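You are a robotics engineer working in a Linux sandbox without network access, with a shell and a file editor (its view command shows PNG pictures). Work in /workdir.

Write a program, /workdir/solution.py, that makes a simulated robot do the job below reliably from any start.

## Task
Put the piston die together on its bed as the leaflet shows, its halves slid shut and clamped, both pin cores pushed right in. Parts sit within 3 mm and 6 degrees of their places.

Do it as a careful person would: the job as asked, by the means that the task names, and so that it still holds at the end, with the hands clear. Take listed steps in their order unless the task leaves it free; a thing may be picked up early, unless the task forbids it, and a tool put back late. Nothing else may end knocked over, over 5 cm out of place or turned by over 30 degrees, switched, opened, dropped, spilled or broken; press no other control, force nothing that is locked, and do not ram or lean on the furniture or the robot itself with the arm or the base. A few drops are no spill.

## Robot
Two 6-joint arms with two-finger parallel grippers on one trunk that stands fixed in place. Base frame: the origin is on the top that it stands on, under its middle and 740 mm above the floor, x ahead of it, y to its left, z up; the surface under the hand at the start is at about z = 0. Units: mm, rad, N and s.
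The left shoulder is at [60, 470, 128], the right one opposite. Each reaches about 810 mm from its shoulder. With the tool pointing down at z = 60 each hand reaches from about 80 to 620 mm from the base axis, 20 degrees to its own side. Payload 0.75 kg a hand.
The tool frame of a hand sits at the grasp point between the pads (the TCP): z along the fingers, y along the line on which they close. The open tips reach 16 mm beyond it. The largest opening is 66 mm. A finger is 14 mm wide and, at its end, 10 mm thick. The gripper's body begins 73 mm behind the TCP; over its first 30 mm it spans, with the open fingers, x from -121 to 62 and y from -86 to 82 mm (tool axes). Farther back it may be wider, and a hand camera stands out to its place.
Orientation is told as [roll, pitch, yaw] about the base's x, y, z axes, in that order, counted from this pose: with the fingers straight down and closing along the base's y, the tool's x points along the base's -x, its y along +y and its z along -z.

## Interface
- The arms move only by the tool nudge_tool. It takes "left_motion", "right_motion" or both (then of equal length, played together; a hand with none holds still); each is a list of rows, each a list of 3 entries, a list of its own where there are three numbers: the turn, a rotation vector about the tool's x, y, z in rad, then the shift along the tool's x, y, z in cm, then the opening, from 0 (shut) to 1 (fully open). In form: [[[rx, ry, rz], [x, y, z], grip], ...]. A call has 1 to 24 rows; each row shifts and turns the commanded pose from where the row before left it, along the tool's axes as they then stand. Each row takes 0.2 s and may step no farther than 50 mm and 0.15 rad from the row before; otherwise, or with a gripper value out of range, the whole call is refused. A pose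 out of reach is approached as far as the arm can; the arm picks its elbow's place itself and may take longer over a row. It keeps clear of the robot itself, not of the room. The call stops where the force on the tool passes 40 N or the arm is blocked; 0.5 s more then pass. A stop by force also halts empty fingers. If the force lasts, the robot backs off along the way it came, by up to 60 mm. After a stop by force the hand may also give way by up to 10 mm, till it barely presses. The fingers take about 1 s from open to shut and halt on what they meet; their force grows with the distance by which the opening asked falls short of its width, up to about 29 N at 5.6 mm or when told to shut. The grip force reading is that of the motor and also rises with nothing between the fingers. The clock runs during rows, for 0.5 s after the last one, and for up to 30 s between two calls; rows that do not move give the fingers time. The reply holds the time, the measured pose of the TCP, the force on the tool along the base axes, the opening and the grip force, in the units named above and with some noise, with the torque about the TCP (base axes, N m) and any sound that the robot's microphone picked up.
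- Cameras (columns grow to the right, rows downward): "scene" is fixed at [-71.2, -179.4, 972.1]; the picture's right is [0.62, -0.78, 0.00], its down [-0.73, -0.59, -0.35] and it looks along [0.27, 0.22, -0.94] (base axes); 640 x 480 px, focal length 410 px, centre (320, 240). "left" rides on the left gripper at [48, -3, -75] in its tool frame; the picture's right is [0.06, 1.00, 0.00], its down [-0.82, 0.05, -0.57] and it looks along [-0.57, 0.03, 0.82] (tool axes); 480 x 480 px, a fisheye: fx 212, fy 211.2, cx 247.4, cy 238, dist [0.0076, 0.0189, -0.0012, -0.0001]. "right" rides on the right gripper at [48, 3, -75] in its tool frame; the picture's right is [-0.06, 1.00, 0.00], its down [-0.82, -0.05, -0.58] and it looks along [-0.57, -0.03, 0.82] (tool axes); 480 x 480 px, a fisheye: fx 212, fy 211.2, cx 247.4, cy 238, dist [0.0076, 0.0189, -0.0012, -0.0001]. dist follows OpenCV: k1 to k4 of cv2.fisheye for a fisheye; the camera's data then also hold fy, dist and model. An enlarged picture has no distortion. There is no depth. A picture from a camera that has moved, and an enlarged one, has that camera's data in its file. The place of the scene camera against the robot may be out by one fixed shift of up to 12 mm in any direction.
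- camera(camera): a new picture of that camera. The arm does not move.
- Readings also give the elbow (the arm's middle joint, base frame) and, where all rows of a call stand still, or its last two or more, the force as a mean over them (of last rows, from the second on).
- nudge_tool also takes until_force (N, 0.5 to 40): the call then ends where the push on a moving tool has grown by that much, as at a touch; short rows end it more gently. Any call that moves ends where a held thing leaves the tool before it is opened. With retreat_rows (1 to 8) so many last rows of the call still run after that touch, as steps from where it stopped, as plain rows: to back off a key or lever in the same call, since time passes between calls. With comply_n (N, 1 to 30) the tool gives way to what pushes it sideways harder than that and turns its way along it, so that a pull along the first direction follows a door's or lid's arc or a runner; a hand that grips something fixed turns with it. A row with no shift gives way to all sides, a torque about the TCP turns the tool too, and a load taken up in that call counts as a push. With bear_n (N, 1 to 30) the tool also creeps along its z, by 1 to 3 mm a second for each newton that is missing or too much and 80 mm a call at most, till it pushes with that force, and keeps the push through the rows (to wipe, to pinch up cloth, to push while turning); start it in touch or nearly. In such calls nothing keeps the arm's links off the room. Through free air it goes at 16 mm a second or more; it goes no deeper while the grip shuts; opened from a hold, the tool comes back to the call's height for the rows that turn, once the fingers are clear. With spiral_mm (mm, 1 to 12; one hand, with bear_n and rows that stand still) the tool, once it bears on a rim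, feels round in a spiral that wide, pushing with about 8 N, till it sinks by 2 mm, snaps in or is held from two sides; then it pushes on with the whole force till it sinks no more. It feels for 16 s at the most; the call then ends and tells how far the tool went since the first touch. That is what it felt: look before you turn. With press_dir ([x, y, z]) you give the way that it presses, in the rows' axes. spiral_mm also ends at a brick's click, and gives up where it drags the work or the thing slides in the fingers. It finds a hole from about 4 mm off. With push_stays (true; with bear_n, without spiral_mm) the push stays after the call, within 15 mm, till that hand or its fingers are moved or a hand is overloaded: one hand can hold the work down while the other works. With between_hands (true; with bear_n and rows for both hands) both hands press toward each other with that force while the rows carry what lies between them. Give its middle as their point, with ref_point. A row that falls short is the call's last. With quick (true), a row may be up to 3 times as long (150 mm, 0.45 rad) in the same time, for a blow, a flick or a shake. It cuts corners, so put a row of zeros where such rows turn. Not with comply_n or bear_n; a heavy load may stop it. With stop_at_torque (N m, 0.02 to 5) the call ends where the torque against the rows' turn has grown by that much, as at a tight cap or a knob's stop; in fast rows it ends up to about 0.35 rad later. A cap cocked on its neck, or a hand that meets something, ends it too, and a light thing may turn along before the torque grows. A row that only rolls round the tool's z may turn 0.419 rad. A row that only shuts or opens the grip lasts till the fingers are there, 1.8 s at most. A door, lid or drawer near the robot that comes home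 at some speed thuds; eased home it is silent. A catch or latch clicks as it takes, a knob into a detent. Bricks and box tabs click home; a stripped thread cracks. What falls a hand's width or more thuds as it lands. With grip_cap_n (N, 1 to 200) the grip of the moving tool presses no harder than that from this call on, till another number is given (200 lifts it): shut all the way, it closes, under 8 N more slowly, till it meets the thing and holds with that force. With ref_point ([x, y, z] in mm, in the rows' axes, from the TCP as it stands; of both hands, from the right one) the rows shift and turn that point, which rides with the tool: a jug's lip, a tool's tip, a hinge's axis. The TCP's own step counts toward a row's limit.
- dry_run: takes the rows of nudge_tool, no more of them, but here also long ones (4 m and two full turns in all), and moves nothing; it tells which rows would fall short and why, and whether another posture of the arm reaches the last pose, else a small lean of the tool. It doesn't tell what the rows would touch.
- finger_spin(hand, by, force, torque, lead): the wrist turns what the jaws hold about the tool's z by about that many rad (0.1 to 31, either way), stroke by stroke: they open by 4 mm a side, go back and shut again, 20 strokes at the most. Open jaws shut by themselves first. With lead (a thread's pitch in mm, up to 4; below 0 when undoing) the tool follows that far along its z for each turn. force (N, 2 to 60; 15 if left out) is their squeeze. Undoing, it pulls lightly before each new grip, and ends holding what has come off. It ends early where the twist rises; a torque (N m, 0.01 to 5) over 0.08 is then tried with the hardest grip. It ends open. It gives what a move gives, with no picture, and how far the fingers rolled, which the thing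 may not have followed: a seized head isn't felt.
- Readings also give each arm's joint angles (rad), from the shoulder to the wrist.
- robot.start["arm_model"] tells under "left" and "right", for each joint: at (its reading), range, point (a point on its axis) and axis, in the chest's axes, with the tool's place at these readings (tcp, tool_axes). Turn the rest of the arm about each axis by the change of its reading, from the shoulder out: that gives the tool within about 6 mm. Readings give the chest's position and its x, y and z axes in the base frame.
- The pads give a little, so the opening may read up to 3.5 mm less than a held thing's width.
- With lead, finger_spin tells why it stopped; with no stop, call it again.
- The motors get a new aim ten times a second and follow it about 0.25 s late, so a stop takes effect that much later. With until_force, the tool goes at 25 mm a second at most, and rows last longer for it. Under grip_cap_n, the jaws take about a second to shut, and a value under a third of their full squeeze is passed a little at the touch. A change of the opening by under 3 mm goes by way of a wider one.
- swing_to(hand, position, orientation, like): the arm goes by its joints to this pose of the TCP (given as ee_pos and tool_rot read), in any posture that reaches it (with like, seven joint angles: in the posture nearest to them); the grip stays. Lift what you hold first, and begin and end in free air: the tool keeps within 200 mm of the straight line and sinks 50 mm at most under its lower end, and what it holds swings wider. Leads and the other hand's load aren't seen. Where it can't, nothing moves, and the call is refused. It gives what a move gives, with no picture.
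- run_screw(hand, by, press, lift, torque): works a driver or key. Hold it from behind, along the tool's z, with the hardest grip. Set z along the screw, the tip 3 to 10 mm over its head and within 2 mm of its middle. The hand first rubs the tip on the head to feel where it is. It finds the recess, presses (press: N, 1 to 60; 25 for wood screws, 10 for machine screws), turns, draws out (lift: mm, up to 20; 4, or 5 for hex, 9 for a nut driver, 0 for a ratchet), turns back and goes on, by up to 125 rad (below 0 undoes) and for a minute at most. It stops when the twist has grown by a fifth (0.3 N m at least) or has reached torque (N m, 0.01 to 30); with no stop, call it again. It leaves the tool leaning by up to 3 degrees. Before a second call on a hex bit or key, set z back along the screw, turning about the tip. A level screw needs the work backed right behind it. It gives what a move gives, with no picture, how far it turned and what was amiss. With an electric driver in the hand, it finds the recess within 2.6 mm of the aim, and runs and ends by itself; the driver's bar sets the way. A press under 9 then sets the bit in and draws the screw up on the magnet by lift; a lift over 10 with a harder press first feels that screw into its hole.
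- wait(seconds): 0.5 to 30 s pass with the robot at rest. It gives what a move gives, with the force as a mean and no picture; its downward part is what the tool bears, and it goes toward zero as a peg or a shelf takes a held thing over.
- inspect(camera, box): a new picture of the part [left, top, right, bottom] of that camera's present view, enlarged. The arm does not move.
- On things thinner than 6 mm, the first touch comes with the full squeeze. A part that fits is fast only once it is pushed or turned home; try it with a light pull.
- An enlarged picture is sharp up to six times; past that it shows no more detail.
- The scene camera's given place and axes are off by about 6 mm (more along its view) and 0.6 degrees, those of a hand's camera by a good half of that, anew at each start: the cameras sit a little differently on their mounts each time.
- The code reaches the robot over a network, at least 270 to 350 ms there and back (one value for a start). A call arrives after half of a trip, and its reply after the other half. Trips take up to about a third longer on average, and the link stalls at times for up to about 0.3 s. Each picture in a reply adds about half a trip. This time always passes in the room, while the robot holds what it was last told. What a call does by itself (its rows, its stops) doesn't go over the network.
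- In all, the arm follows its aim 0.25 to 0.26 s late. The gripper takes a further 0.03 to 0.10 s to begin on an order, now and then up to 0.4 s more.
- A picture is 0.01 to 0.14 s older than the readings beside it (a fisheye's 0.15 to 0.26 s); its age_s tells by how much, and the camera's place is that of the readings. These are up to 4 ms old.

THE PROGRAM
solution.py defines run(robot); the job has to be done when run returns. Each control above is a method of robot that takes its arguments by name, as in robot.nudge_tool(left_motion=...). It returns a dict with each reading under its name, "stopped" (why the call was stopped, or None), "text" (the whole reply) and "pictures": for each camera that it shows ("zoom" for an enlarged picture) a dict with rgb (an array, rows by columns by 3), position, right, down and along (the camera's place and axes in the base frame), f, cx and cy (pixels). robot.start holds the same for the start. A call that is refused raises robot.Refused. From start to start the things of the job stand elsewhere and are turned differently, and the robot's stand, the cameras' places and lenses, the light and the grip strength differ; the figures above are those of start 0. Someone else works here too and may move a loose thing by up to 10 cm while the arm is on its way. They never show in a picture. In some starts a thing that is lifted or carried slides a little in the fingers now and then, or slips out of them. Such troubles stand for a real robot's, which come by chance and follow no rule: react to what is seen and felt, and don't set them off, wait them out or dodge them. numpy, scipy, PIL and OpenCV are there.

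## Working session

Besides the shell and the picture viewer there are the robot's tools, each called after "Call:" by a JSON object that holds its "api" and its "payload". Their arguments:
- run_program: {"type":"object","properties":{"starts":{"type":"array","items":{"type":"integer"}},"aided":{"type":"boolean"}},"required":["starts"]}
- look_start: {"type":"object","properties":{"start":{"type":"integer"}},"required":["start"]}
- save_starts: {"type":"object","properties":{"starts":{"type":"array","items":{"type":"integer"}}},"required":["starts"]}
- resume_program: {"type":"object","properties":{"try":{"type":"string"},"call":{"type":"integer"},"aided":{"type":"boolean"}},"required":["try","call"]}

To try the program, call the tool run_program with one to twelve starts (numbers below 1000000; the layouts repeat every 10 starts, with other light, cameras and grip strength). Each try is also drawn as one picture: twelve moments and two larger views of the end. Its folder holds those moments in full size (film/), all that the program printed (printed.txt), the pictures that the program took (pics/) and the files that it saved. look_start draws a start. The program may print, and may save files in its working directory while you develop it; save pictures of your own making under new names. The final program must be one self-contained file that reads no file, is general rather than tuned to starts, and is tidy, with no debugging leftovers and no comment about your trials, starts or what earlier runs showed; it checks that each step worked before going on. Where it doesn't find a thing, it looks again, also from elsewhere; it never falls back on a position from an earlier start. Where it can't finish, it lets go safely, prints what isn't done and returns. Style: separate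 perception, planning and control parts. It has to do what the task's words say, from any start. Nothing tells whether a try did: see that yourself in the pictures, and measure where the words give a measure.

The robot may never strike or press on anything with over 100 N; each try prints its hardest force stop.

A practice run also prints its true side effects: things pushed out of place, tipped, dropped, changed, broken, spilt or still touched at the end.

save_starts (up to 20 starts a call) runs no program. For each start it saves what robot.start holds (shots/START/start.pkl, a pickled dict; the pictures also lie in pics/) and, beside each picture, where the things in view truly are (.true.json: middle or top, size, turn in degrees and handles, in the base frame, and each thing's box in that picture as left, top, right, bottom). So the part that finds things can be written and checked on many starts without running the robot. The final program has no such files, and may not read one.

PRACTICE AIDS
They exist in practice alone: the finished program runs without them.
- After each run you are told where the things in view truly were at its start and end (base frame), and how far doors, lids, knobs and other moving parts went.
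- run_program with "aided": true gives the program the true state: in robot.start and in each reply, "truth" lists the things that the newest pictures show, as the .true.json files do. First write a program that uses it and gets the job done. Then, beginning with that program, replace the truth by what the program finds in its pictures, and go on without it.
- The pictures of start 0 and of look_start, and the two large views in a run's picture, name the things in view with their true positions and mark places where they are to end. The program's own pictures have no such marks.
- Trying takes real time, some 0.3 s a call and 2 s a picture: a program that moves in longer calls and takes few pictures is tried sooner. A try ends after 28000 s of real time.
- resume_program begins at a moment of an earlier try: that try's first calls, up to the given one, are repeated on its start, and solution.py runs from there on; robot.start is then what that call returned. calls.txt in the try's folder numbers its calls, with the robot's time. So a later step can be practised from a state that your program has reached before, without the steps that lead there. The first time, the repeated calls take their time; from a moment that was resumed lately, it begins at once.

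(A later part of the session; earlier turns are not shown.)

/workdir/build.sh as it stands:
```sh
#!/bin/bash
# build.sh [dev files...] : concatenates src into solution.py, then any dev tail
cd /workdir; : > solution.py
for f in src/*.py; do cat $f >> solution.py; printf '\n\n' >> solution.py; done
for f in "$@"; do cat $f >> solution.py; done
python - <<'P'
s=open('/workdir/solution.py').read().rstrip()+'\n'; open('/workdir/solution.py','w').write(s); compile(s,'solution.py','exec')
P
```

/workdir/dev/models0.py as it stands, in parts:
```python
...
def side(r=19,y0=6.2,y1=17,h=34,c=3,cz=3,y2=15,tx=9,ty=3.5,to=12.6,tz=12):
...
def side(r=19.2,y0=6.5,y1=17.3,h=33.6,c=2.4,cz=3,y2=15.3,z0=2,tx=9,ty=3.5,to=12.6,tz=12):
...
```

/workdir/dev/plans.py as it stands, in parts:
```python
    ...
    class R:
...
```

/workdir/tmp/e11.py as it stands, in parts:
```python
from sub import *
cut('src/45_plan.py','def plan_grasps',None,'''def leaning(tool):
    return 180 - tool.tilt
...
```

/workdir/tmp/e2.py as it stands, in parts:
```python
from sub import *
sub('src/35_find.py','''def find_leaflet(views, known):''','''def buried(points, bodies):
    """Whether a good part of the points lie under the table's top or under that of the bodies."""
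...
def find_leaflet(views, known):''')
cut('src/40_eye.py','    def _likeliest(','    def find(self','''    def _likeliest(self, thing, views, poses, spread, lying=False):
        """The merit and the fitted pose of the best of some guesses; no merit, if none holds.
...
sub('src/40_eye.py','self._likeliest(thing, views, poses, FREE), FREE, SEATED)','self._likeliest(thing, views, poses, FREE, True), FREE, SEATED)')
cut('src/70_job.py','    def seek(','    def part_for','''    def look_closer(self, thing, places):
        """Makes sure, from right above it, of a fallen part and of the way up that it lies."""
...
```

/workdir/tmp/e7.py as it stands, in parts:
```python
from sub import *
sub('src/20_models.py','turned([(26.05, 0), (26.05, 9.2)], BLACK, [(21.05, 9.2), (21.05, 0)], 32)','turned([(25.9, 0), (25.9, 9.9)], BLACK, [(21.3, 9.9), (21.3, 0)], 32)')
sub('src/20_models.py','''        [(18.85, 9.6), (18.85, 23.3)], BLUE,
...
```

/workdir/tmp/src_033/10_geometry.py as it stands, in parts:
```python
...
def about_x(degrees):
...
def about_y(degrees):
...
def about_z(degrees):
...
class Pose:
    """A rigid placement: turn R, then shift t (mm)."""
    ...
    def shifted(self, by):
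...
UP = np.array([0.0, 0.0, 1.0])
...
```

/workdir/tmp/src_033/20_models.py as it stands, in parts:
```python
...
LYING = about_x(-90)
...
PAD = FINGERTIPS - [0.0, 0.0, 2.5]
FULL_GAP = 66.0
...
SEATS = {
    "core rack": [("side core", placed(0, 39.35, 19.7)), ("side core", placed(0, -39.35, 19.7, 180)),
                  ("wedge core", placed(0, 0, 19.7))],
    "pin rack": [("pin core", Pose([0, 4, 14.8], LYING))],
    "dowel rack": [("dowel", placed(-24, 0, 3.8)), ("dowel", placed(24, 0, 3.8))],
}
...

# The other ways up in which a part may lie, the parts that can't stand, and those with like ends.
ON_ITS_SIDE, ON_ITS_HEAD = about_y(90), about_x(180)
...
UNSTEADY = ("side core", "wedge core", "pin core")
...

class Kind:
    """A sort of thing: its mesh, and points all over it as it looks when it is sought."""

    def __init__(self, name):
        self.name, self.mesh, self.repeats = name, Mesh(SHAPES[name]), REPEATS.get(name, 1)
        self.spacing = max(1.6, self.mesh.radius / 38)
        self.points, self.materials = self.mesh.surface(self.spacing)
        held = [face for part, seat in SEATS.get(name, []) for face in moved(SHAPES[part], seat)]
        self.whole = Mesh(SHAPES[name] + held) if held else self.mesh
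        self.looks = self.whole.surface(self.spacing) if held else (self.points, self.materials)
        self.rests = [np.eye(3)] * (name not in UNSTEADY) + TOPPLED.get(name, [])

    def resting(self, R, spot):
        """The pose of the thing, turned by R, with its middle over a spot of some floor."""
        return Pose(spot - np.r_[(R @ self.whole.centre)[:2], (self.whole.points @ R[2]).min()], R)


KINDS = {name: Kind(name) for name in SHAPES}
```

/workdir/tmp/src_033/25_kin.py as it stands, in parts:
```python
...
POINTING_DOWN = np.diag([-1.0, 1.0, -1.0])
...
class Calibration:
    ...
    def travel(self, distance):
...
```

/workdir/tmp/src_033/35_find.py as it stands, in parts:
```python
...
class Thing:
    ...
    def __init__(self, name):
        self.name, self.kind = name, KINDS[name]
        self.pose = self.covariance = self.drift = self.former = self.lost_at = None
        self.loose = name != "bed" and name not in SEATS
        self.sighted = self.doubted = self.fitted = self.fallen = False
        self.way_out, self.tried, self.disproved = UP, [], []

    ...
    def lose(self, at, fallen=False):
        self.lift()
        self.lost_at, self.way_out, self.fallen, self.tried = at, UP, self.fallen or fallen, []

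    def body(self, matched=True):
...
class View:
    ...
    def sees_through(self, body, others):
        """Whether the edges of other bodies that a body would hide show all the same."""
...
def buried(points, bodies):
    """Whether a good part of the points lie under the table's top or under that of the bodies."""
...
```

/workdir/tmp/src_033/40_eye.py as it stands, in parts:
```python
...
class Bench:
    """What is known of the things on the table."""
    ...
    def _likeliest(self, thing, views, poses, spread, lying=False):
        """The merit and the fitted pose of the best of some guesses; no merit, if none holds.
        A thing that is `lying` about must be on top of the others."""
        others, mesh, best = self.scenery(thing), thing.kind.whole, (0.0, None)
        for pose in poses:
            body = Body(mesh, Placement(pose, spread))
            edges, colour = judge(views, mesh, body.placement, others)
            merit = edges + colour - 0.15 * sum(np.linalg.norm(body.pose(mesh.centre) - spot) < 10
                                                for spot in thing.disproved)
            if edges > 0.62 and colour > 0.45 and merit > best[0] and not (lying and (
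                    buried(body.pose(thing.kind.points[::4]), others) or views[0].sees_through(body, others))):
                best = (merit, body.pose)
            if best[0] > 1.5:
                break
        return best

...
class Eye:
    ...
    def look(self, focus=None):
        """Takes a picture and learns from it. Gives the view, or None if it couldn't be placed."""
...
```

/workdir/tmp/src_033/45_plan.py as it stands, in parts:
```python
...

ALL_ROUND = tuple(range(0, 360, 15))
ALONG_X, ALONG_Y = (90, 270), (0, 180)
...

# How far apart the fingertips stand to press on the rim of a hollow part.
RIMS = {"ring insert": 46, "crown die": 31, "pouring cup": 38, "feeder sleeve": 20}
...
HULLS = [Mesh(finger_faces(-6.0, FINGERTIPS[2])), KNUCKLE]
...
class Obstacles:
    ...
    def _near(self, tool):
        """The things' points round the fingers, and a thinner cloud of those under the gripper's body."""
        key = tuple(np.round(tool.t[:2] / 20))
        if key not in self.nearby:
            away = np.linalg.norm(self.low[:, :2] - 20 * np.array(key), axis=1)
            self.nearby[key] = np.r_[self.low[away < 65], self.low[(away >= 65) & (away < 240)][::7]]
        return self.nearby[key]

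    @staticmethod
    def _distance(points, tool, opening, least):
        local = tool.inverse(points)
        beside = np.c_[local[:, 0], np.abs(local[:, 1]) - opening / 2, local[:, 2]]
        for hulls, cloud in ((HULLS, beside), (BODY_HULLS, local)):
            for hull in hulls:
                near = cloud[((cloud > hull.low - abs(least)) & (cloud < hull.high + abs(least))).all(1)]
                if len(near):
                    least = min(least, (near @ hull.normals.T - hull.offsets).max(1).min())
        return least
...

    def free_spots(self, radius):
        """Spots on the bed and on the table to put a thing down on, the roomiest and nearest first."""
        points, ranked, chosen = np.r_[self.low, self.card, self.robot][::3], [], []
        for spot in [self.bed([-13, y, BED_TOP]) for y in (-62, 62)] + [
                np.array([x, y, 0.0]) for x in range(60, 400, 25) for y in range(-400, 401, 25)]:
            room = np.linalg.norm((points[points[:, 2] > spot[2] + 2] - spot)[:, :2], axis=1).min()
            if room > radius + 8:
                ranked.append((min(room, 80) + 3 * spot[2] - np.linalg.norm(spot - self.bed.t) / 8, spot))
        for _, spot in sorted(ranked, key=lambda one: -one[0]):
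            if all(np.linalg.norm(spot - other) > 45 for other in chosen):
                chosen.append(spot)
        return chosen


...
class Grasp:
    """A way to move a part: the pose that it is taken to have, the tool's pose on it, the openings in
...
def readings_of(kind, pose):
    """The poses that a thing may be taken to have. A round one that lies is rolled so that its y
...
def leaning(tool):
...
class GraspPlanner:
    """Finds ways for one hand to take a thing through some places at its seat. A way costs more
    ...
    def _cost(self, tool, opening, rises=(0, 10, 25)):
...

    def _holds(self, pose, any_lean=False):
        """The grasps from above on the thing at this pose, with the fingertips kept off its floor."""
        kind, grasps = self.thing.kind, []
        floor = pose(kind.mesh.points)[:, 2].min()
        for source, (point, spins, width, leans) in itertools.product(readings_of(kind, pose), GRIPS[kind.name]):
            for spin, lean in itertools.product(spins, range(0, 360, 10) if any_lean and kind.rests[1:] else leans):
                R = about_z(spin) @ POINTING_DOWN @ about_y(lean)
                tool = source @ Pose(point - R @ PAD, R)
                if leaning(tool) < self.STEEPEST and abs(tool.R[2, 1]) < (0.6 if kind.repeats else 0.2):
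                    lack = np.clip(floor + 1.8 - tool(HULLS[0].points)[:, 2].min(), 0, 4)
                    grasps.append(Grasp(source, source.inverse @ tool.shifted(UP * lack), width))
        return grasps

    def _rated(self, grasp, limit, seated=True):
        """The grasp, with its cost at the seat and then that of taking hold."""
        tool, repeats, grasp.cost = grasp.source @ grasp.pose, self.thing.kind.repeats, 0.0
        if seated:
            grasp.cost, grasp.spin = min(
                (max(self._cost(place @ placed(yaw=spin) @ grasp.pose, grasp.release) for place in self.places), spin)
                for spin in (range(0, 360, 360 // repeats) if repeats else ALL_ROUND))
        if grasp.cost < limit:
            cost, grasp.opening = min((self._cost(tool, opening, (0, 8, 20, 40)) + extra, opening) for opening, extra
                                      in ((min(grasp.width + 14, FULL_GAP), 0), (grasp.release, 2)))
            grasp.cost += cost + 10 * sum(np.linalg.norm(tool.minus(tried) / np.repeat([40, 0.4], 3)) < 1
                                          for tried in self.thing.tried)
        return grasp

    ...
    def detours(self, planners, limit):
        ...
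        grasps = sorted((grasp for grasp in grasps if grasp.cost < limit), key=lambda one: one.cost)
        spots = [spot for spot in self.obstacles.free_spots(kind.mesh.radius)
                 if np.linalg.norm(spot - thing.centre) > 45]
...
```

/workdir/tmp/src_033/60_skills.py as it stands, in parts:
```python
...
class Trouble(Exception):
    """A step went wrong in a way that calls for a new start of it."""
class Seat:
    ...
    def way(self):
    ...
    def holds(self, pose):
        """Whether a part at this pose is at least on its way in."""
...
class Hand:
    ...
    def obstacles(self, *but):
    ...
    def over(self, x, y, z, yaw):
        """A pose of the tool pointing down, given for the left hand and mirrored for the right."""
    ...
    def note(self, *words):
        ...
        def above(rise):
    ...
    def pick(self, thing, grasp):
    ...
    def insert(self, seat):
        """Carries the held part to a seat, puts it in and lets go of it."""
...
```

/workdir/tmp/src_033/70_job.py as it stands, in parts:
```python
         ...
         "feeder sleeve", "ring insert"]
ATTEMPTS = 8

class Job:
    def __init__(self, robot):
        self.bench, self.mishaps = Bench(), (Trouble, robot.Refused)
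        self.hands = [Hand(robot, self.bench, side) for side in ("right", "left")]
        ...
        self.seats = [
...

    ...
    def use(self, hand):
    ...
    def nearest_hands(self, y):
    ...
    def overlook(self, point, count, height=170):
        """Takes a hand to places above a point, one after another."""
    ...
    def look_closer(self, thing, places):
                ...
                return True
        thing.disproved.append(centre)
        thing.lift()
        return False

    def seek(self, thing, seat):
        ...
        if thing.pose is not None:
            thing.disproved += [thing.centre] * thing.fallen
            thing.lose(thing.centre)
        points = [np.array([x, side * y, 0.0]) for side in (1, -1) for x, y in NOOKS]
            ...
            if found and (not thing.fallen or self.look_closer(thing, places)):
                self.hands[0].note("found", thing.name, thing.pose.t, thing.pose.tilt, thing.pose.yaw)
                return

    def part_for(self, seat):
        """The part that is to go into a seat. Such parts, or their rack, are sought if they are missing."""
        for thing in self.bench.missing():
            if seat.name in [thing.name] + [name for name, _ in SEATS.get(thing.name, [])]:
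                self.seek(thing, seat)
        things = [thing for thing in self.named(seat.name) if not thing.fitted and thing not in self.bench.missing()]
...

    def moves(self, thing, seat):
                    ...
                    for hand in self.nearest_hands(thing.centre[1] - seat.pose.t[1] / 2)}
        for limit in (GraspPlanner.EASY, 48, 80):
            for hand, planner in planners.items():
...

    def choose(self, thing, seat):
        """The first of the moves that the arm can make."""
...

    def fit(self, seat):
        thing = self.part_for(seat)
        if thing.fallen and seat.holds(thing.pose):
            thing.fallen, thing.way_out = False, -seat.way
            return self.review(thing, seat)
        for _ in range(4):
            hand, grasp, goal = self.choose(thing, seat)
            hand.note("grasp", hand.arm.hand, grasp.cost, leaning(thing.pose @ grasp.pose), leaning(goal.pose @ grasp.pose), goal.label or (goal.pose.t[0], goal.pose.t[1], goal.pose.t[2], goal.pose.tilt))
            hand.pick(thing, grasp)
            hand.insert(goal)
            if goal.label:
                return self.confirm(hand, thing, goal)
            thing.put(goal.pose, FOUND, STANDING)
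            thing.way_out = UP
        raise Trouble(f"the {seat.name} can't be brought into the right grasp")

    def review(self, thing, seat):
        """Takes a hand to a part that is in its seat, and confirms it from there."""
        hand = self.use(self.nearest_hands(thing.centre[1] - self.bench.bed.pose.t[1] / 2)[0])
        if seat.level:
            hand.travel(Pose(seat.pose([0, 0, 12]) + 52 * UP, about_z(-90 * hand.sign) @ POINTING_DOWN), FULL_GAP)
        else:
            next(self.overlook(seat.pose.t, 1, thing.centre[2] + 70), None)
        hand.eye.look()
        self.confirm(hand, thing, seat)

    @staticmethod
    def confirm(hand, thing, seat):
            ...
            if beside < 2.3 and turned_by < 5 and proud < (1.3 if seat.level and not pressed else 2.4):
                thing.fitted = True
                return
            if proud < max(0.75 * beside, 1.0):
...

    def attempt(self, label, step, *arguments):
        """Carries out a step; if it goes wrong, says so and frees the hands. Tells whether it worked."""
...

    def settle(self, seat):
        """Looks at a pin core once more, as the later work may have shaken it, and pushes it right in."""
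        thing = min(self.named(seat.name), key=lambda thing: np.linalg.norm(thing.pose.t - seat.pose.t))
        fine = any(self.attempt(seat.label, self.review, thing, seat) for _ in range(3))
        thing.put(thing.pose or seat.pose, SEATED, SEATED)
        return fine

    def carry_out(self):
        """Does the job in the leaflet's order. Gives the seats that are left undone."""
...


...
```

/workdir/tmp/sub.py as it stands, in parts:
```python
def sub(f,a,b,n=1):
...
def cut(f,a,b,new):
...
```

View /workdir/tmp/m.png

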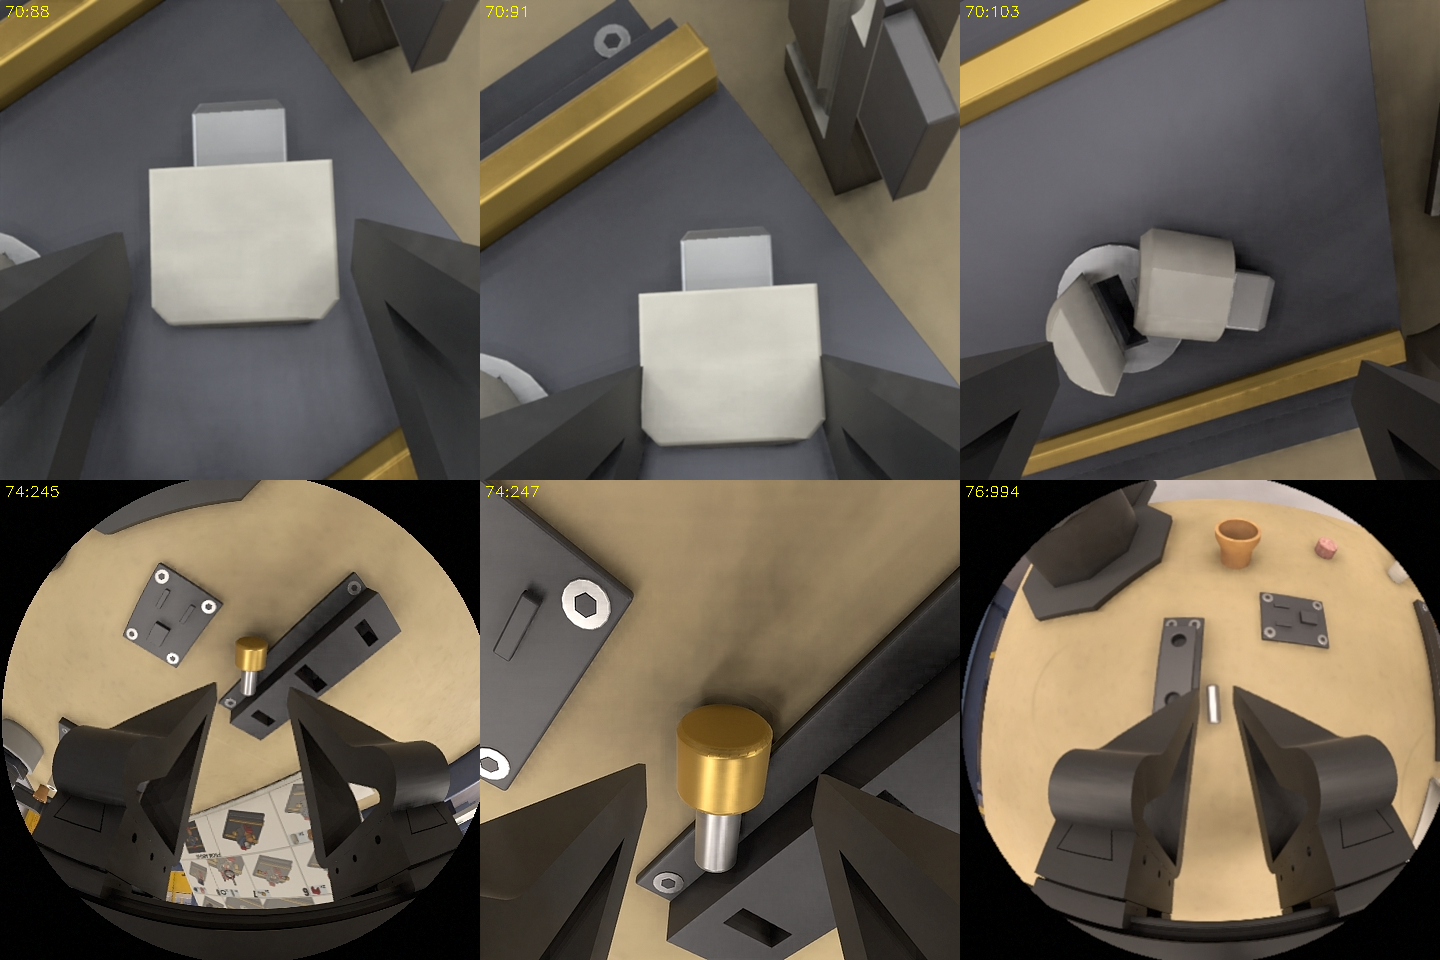

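```bash
cd /workdir && sed -n 1,58p src/10_geometry.py | head -30 && cat dev/fallplans.py dev/plans.py | cut -c1-240
```

```text
import contextlib
import copy
import itertools
import math

import cv2
import numpy as np
from scipy.spatial.transform import Rotation


# =============================================================================================
# Geometry
# =============================================================================================

def turn(vector):
    return Rotation.from_rotvec(vector).as_matrix()


def turn_vector(matrix):
    return Rotation.from_matrix(matrix).as_rotvec()


def about_x(degrees):
    return turn([math.radians(degrees), 0.0, 0.0])


def about_y(degrees):
    return turn([0.0, math.radians(degrees), 0.0])


"""fallplans.py layout n seats...: plans grasps for toppled parts at random places."""
import sys; argv=sys.argv; __name__='x'; exec(open('/workdir/dev/plans.py').read())
n,N=int(argv[1]),int(argv[2]); job=make(n); rng=np.random.default_rng(1); want=[int(a) for a in argv[3:]]
for k,seat in enumerate(job.seats):
    t=job.part_for(seat); home=t.pose
    for ri,rest in enumerate(TOPPLED.get(t.name,[]) if k in want else []):
        out=[]; t0=time.time()
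        for _ in range(N):
            while True:
                xy=home.t[:2]+rng.uniform(0,1)*(seat.pose.t[:2]-home.t[:2])+rng.normal(size=2)*30; R=about_z(rng.uniform(0,360))@rest; b=job.bench.bed.pose.inverse(np.r_[xy,0])
                fl=BED_TOP if -60<b[0]<35 and 45<abs(b[1])<80 else 0
                P=Pose(np.r_[xy-(R@t.kind.mesh.centre)[:2],fl-(t.kind.mesh.points@R[2]).min()],R); O=job.hands[0].obstacles(t).low; O=O[O[:,2]>fl+.5]; Q=P(t.kind.mesh.points)
                if np.linalg.norm(O[:,None,:2]-Q[None,::3,:2],axis=2).min()>4 and (fl or not(-125<b[0]<100 and abs(b[1])<108)): break
            t.pose=P; t.tried=[]
            o=''
            try:
                for _ in range(4):
                    h,g,goal=job.choose(t,seat); o+=f'{h.arm.hand[0]}{g.cost:.0f}'
                    if goal.label: break
                    t.pose=goal.pose; o+='>' if goal.pose.t[2]<21 or abs(goal.pose.t[1]-job.bench.bed.pose.t[1])>98 else '}'
                out.append(o+'b'*(fl>0))
            except Trouble: out.append(o+f'NONE({xy[0]:.0f},{xy[1]:.0f},{fl:.0f},{np.degrees(np.arctan2(R[1,2],R[0,2])):.0f})')
        print(k,seat.label,ri,' '.join(out),f'{time.time()-t0:.0f}s',flush=True)
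    t.put(seat.pose,SEATED,SEATED); t.fitted=True
"""plans.py layouts...: plans every grasp from the true poses."""
exec(open('/workdir/dev/env.py').read()); exec(open('/workdir/dev/truth.py').read()); exec(open('/workdir/dev/fake.py').read())
import time
def make(n):
    S=pickle.load(open(f'/workdir/shots/{n}/start.pkl','rb'))
    class R:
        start=S
        class Refused(Exception): pass
        def swing_to(s,**k): return S
    Eye.measure_fingers=lambda s,p:None; Arm.can_follow=lambda s,p:True; Hand.park=lambda s:None
    job=Job(R()); T=true_poses(n); job.bench.bed.pose=T[0][1]
    for nm,p in T[1:]: job.bench.add(nm).put(p,SEATED,SEATED)
    job.bench.leaflet=placed(*LEAF[n%10][:2],0,LEAF[n%10][2]); return job
if __name__=='__main__':
  for n in map(int,sys.argv[1:]):
    job=make(n); out=[]; t0=time.time()
    for seat in job.seats:
        try: t=job.part_for(seat); h,g,_=job.choose(t,seat); out.append(f'{h.arm.hand[0]}{g.cost:.0f}/{180-(t.pose@g.pose).tilt:.0f}')
        except Trouble as e: out.append('NONE:'+seat.label); t=[t for t in job.named(seat.name) if not t.fitted][0]
        t.put(seat.pose,SEATED,SEATED); t.fitted=True
    print(n,' '.join(out),f'{time.time()-t0:.0f}s',flush=True)
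```

```bash
cd /workdir && diff -rq src tmp/src_033; ls tmp/e*.py | tail -5
```

```text
tmp/e5.py
tmp/e6.py
tmp/e7.py
tmp/e8.py
tmp/e9.py
```

```bash
cd /workdir/tmp && cat > f1.py <<'E'
from sub import *
# models
cut('src/20_models.py','# The other ways up in which a part may lie','class Kind:','''# The other ways up in which a part may lie, and the parts with like ends.
ON_ITS_SIDE, ON_ITS_HEAD = about_y(90), about_x(180)
TOPPLED = {"side core": [LYING, LYING.T], "wedge core": [LYING], "clamp": [ON_ITS_SIDE, LYING, ON_ITS_HEAD],
           "left half": [LYING @ about_z(-25), LYING], "right half": [LYING.T @ about_z(25), LYING.T],
           "pin core": [ON_ITS_SIDE, ON_ITS_HEAD], "dowel": [ON_ITS_SIDE], "foam filter": [ON_ITS_SIDE],
           "pouring cup": [about_y(81.8), ON_ITS_HEAD], "feeder sleeve": [ON_ITS_SIDE]}
REVERSIBLE = ("dowel", "foam filter", "feeder sleeve")

# A side core that is let go of on its edge rolls over onto its round side.
ROLLS = {"side core": [(LYING.T @ about_z(edge), LYING.T @ about_z(180)) for edge in (-96, 96)]}


''')
sub('src/20_models.py','(name not in UNSTEADY)','(name != "pin core")')
# plan
cut('src/45_plan.py','ALL_ROUND = ','# How far apart the fingertips stand','''ALL_ROUND = range(0, 360, 15)
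ALONG_X, ALONG_Y = (90, 270), (0, 180)
LEANS, ANY_LEAN = (0, 10, -10, 20, -20, 32, -32, 41, -41, 49, -49), range(0, 360, 10)


def grips(point, width, spins, leans, axes=np.eye(3)):
    """(pose of the tool, width) for fingertips that close on a point of a part, at some turns
    about its z and some leans about the line of closing."""
    turns = [axes @ about_z(spin) @ POINTING_DOWN @ about_y(lean) for spin in spins for lean in leans]
    return [(Pose(point - R @ PAD, R), width) for R in turns]


def slanting_grips(point, width, leans):
    """Grips across a part's x with the fingers pointing toward its y, or away for leans below 0."""
    return grips(point, width, [90], [-lean for lean in leans]) + grips(point, width, [270], leans)


def end_grips(name):
    mesh = KINDS[name].mesh
    return grips(mesh.centre, mesh.high[2] - mesh.low[2], ALONG_Y, ANY_LEAN, about_x(90))


def half_grips(side):
    return (grips((-6, side * 30.5, 42), 11.5, [0], LEANS[:5])
            + grips((-1, side * 30.5, 42), 11.5, [180], LEANS[:5]))


# The grips with which a part can be fitted.
GRIPS = {
    "side core": grips((0, 11.8, 21), 10.9, ALONG_Y, LEANS[:7]) + slanting_grips((0, 10.5, 18), 35.0, (41, 49)),
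    "wedge core": grips((0, 0, 15), 38.2, ALONG_X, LEANS),
    "left half": half_grips(1),
    "right half": half_grips(-1),
    "clamp": grips((0, 0, 26.5), 15.8, ALONG_X, LEANS) + grips((0, 0, 24), 30.0, ALONG_Y, LEANS),
    "pin core": grips((0, 0, 12), 21.2, ALONG_Y, [90 + lean for lean in LEANS]),
    "dowel": grips((0, 0, 20.5), 9.9, ALL_ROUND, LEANS),
    "ring insert": grips((0, 0, 7), 51.8, ALL_ROUND, LEANS[:5]),
    "foam filter": grips((0, 0, 13.5), 24.0, ALL_ROUND, LEANS),
    "crown die": grips((0, 0, 16), 37.7, ALL_ROUND, LEANS[:7]),
    "pouring cup": grips((0, 0, 35), 41.5, ALL_ROUND, LEANS),
    "feeder sleeve": grips((0, 0, 23), 26.1, ALL_ROUND, LEANS),
}

# More grips, with which a part that has fallen can be moved into the open or turned over.
SPARE_GRIPS = {
    "side core": end_grips("side core"),
    "wedge core": end_grips("wedge core") + grips((0, 0, 15), 38.2, ALONG_X, ANY_LEAN),
    "left half": slanting_grips((30.7, 6, 8.5), 18.5, (41, 49)),
    "right half": slanting_grips((30.7, -6, 8.5), 18.5, (-41, -49)),
    "clamp": grips((0, 0, 26.5), 15.8, ALONG_X, ANY_LEAN) + grips((0, 0, 24), 30.0, ALONG_Y, ANY_LEAN),
    "pin core": end_grips("pin core") + grips((0, 0, 12), 21.2, ALONG_Y, ANY_LEAN),
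    "dowel": end_grips("dowel") + grips((0, 0, 15), 9.9, ALONG_Y, ANY_LEAN),
    "foam filter": grips((0, 0, 8.5), 24.0, ALONG_Y, ANY_LEAN),
    "pouring cup": grips((0, 0, 35), 41.5, ALL_ROUND[::3], ANY_LEAN),
    "feeder sleeve": grips((0, 0, 18), 26.1, ALONG_Y, ANY_LEAN),
}

''')
cut('src/45_plan.py','    def _holds(','    def _rated(','''    def _holds(self, pose, spare=False):
        """The grasps from above on the thing at this pose, with the fingertips kept off its floor."""
        kind, grasps = self.thing.kind, []
        floor = pose(kind.mesh.points)[:, 2].min()
        known = GRIPS[kind.name] + SPARE_GRIPS.get(kind.name, []) * spare
        for source, (grip, width) in itertools.product(readings_of(kind, pose), known):
            tool = source @ grip
            if leaning(tool) < self.STEEPEST and abs(tool.R[2, 1]) < (0.6 if kind.repeats else 0.2):
                lack = np.clip(floor + 1.8 - tool(HULLS[0].points)[:, 2].min(), 0, 4)
                grasps.append(Grasp(source, source.inverse @ tool.shifted(UP * lack), width))
        return grasps

''')
cut('src/45_plan.py','        spots = [spot for spot in self.obstacles.free_spots',None,'''        spots = [spot for spot in self.obstacles.free_spots(min(kind.mesh.radius, 40))
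                 if np.linalg.norm(spot - thing.centre) > 45]
        ways_up = [(rest, rest) for rest in kind.rests] + ROLLS.get(kind.name, [])
        for spot, way_up, yaw in itertools.product(spots[:10], ways_up, range(0, 360, 30)):
            pose, at_rest = (kind.resting(about_z(yaw) @ R, spot) for R in way_up)
            usable = [grasp for grasp in grasps if leaning(pose @ grasp.pose) < self.STEEPEST][:5]
            if not usable or not self.obstacles.leave_free(pose(kind.points[::5])):
                continue
            grasp = next((grasp for grasp in usable if self._cost(pose @ grasp.pose, grasp.release) < 16), None)
            if grasp and any(any(planner.grasps(at_rest, self.EASY - 4)) for planner in planners):
                yield grasp, pose
            elif grasp and limit > self.EASY:
                fallbacks.append((grasp, pose))
        yield from sorted(fallbacks, key=lambda way: way[0].cost + way[1].tilt / 5)
''')
sub('src/45_plan.py','''    def free_spots(self, radius):''','''    def leave_free(self, points):
        """Whether a thing with these points can be put down from above."""
        low, high = points.min(0), points.max(0)
        near = self.low[((self.low > low + [-8, -8, 2]) & (self.low < high + [8, 8, 100])).all(1)]
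        return not len(near) or cdist(near[:, :2], points[:, :2]).min() > 8

    def free_spots(self, radius):''')
sub('src/10_geometry.py','from scipy.spatial.transform','from scipy.spatial.distance import cdist\nfrom scipy.spatial.transform')
# find
sub('src/35_find.py','self.way_out, self.tried, self.disproved = UP, [], []','self.way_out, self.tried, self.vain_searches = UP, [], 0')
sub('src/35_find.py','self.lost_at, self.way_out, self.fallen, self.tried = at, UP, self.fallen or fallen, []','self.lost_at, self.way_out, self.fallen = at, UP, self.fallen or fallen')
cut('src/40_eye.py','            merit = edges + colour - 0.15','            if best[0] > 1.5','''            if edges > 0.62 and colour > 0.45 and edges + colour > best[0] and not (lying and (
                    buried(body.pose(thing.kind.points[::4]), others) or views[0].sees_through(body, others))):
                best = (edges + colour, body.pose)
''')
# job
sub('src/70_job.py','''        thing.disproved.append(centre)
''','')
sub('src/70_job.py','''            thing.disproved += [thing.centre] * thing.fallen
''','')
sub('src/70_job.py','''                self.hands[0].note("found", thing.name, thing.pose.t, thing.pose.tilt, thing.pose.yaw)
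                return
''','''                self.hands[0].note("found", thing.name, thing.pose.t, thing.pose.tilt, thing.pose.yaw)
                if thing.lost_at is not None and np.linalg.norm(thing.centre - thing.lost_at) > 10:
                    thing.tried = []
                return
        thing.vain_searches += 1
''')
sub('src/70_job.py','''            if seat.name in [thing.name] + [name for name, _ in SEATS.get(thing.name, [])]:
''','''            names = [thing.name] + [name for name, _ in SEATS.get(thing.name, [])]
            if seat.name in names and thing.vain_searches < SEARCHES:
''')
sub('src/70_job.py','ATTEMPTS = 8','ATTEMPTS, SEARCHES = 8, 3')
sub('src/70_job.py','(GraspPlanner.EASY, 48, 80)','(GraspPlanner.EASY, 44)')
cut('src/70_job.py','    def fit(self, seat):','    @staticmethod','''    def fit(self, seat):
        for _ in range(4):
            thing = self.part_for(seat)
            if thing.fallen and seat.holds(thing.pose):
                return self.review(thing, seat)
            hand, grasp, goal = self.choose(thing, seat)
            hand.note("grasp", hand.arm.hand, grasp.cost, grasp.width, leaning(thing.pose @ grasp.pose), leaning(goal.pose @ grasp.pose), goal.label or (goal.pose.t[0], goal.pose.t[1], goal.pose.t[2], goal.pose.tilt))
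            hand.pick(thing, grasp)
            hand.insert(goal)
            if goal.label:
                return self.confirm(hand, thing, goal)
            thing.former, thing.tried = goal.pose, []
            thing.lose(goal.pose(thing.kind.mesh.centre), fallen=True)
        raise Trouble(f"the {seat.name} can't be brought into the right grasp")

    def review(self, thing, seat):
        """Takes a hand to a part that is in its seat, and confirms it from there."""
        centre = seat.pose(thing.kind.mesh.centre)
        hand = self.use(self.nearest_hands(centre[1] - self.bench.bed.pose.t[1] / 2)[0])
        if seat.level:
            hand.travel(Pose(seat.pose([0, 0, 12]) + 52 * UP, about_z(-90 * hand.sign) @ POINTING_DOWN), FULL_GAP)
        else:
            next(self.overlook(centre, 1, centre[2] + 70), None)
        hand.eye.look()
        self.confirm(hand, thing, seat)

''')
cut('src/70_job.py','    def settle(','    def carry_out','''    def settle(self, seat):
        """Looks at a pin core once more, as the later work may have shaken it, and pushes it right in."""
        return any(self.attempt(seat.label, self.review, self.occupants[seat.label], seat) for _ in range(3))

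''')
sub('src/70_job.py','''    @staticmethod
    def confirm(hand, thing, seat):''','''    def confirm(self, hand, thing, seat):''')
sub('src/70_job.py','''                thing.fitted = True
''','''                thing.fitted, self.occupants[seat.label] = True, thing
''')
sub('src/70_job.py','self.bench, self.mishaps = Bench(), (Trouble, robot.Refused)','self.bench, self.occupants, self.mishaps = Bench(), {}, (Trouble, robot.Refused)')
E
python f1.py && cd .. && sed -i 's/    t=job.part_for(seat); home=t.pose/    t=job.part_for(seat); home=t.pose/; s/t.pose=goal.pose; o+=/t.pose=goal.pose if t.name!="side core" or abs(goal.pose.R[2,0])<.9 else t.kind.resting(goal.pose.R@about_z(84*(1 if (goal.pose.R@about_z(84))[2,1]<-.9 else -1)),np.r_[goal.pose(t.kind.mesh.centre)[:2],goal.pose(t.kind.mesh.points)[:,2].min()]); o+=/; s/t.pose=P; t.tried=\[\]/t.pose=P; t.tried=[]; t.doubted=False/' dev/fallplans.py && sed -i 's/    t.put(seat.pose,SEATED,SEATED); t.fitted=True$/    t.put(seat.pose,SEATED,SEATED); t.fitted=True/' dev/fallplans.py && (OMP_NUM_THREADS=1 timeout 550 python dev/plans.py 0 1 2 3 4 5 6 7 8 9 > tmp/o1.txt 2>&1 & OMP_NUM_THREADS=1 timeout 550 python dev/fallplans.py 1 5 0 1 2 3 4 > tmp/o2.txt 2>&1; wait); cat tmp/o1.txt tmp/o2.txt
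```

```text
0 l3/0 l6/0 l5/0 l4/0 r4/0 l4/0 l4/0 l8/0 r9/0 l12/0 r7/10 r3/0 r6/0 r6/0 r4/0 r7/10 41s
1 l3/0 l6/0 l5/0 l4/0 r4/0 l9/0 l6/0 l8/0 r9/0 l11/0 r3/0 r3/0 r6/0 r3/0 r3/0 r4/0 32s
2 l3/0 l6/0 l5/0 l4/0 r4/0 l4/0 l4/0 l8/0 r9/0 l11/0 r7/10 r3/0 r6/0 r6/0 r4/0 r7/10 38s
3 l3/0 l6/0 l5/0 l4/0 r4/0 l4/0 l4/0 l8/0 r9/0 l11/0 r7/10 r3/0 r6/0 r6/0 r4/0 r6/10 41s
4 l3/0 l6/0 l5/0 l4/0 r4/0 l4/0 l4/0 l8/0 r9/0 l17/10 r7/10 r3/0 r6/0 r6/0 r4/0 r7/10 55s
5 l3/0 l6/0 l5/0 l4/0 r4/0 l5/0 l5/0 l8/0 r9/0 l11/0 r3/0 r3/0 r6/0 r3/0 r3/0 r6/0 30s
6 l3/0 l6/0 l5/0 l4/0 r4/0 l5/0 l4/0 l8/0 r9/0 l11/0 r7/10 r3/0 r6/0 r6/0 r4/0 r7/10 40s
7 l4/0 l6/0 l5/0 l4/0 r4/0 l8/10 l6/0 l8/0 r9/0 l11/0 r3/0 r3/0 r6/0 r3/0 r3/0 r8/0 31s
8 l4/0 l6/0 l5/0 l4/0 r4/0 l8/10 l4/0 l8/0 r9/0 l11/0 r3/0 r3/0 r6/0 r3/0 r3/0 r4/0 31s
9 l3/0 l6/0 l5/0 l4/0 r4/0 l5/0 l5/0 l8/0 r9/0 l11/0 r3/0 r3/0 r6/0 r3/0 r3/0 r7/0 31s
0 right side core 0 l2}l18 l2}l18 l5}l18 l2}l18 l22b 17s
0 right side core 1 NONE(262,132,0,121) l3>r16}l20 l12}l19b l13}l19b l12}l19b 55s
1 left side core 0 NONE(247,128,0,80) l17}r6 l2}r21 l3}r21 l4}r20 26s
1 left side core 1 l4>r19}r26 l2>r19}r26 NONE(204,132,0,-81) l2>r19}r26 l2>r19}r26 114s
2 wedge core 0 l17 l8}l22 l2}l22 l4}l22b l22b 21s
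3 left half 0 l7>l4 r8>l4 l10>l4 l7>l4 l10>l4 19s
3 left half 1 l8>l4 l11>l4 l10>l7>l7>l4 r8>l4b l12>l4 55s
4 right half 0 r9>r4 r7>r4 r8>r4 r7>r7>r7>r4 l16>l5 68s
4 right half 1 r9>r4 NONE(358,-155,0,26) r8>l5 r10>l5 r10>r4 26s
```

```bash
cd /workdir && cat > dev/opts.py <<'E'
SKIP=(); GO_ON=False; DROPS=()
E
./build.sh dev/log.py dev/trace.py && rm -rf tmp/src_034 && cp -r src tmp/src_034 && OMP_NUM_THREADS=1 timeout 400 python -u dev/smoke.py 1 14 16 2>&1 | grep -v '^    judge\| line \| feed \| held ' | cut -c1-200 | tail
```

```text
True
== 15 feeder sleeve 36 cpu=61
== 15 feeder sleeve at call 36 t=73 wall=1797895962 cpu=61
  [37] grasp right 3.52 26.10 0.02 0.12 feeder sleeve
  [43] at grasp [-0.11  0.05  0.03]
  [45] look failed
FAKE seated from [-0.46 -0.68 -4.01]
  [57] done [ 0.03 -0.01 -0.03] 0.30
True
sim 116.25000000000064 real 80.24281120300293
```

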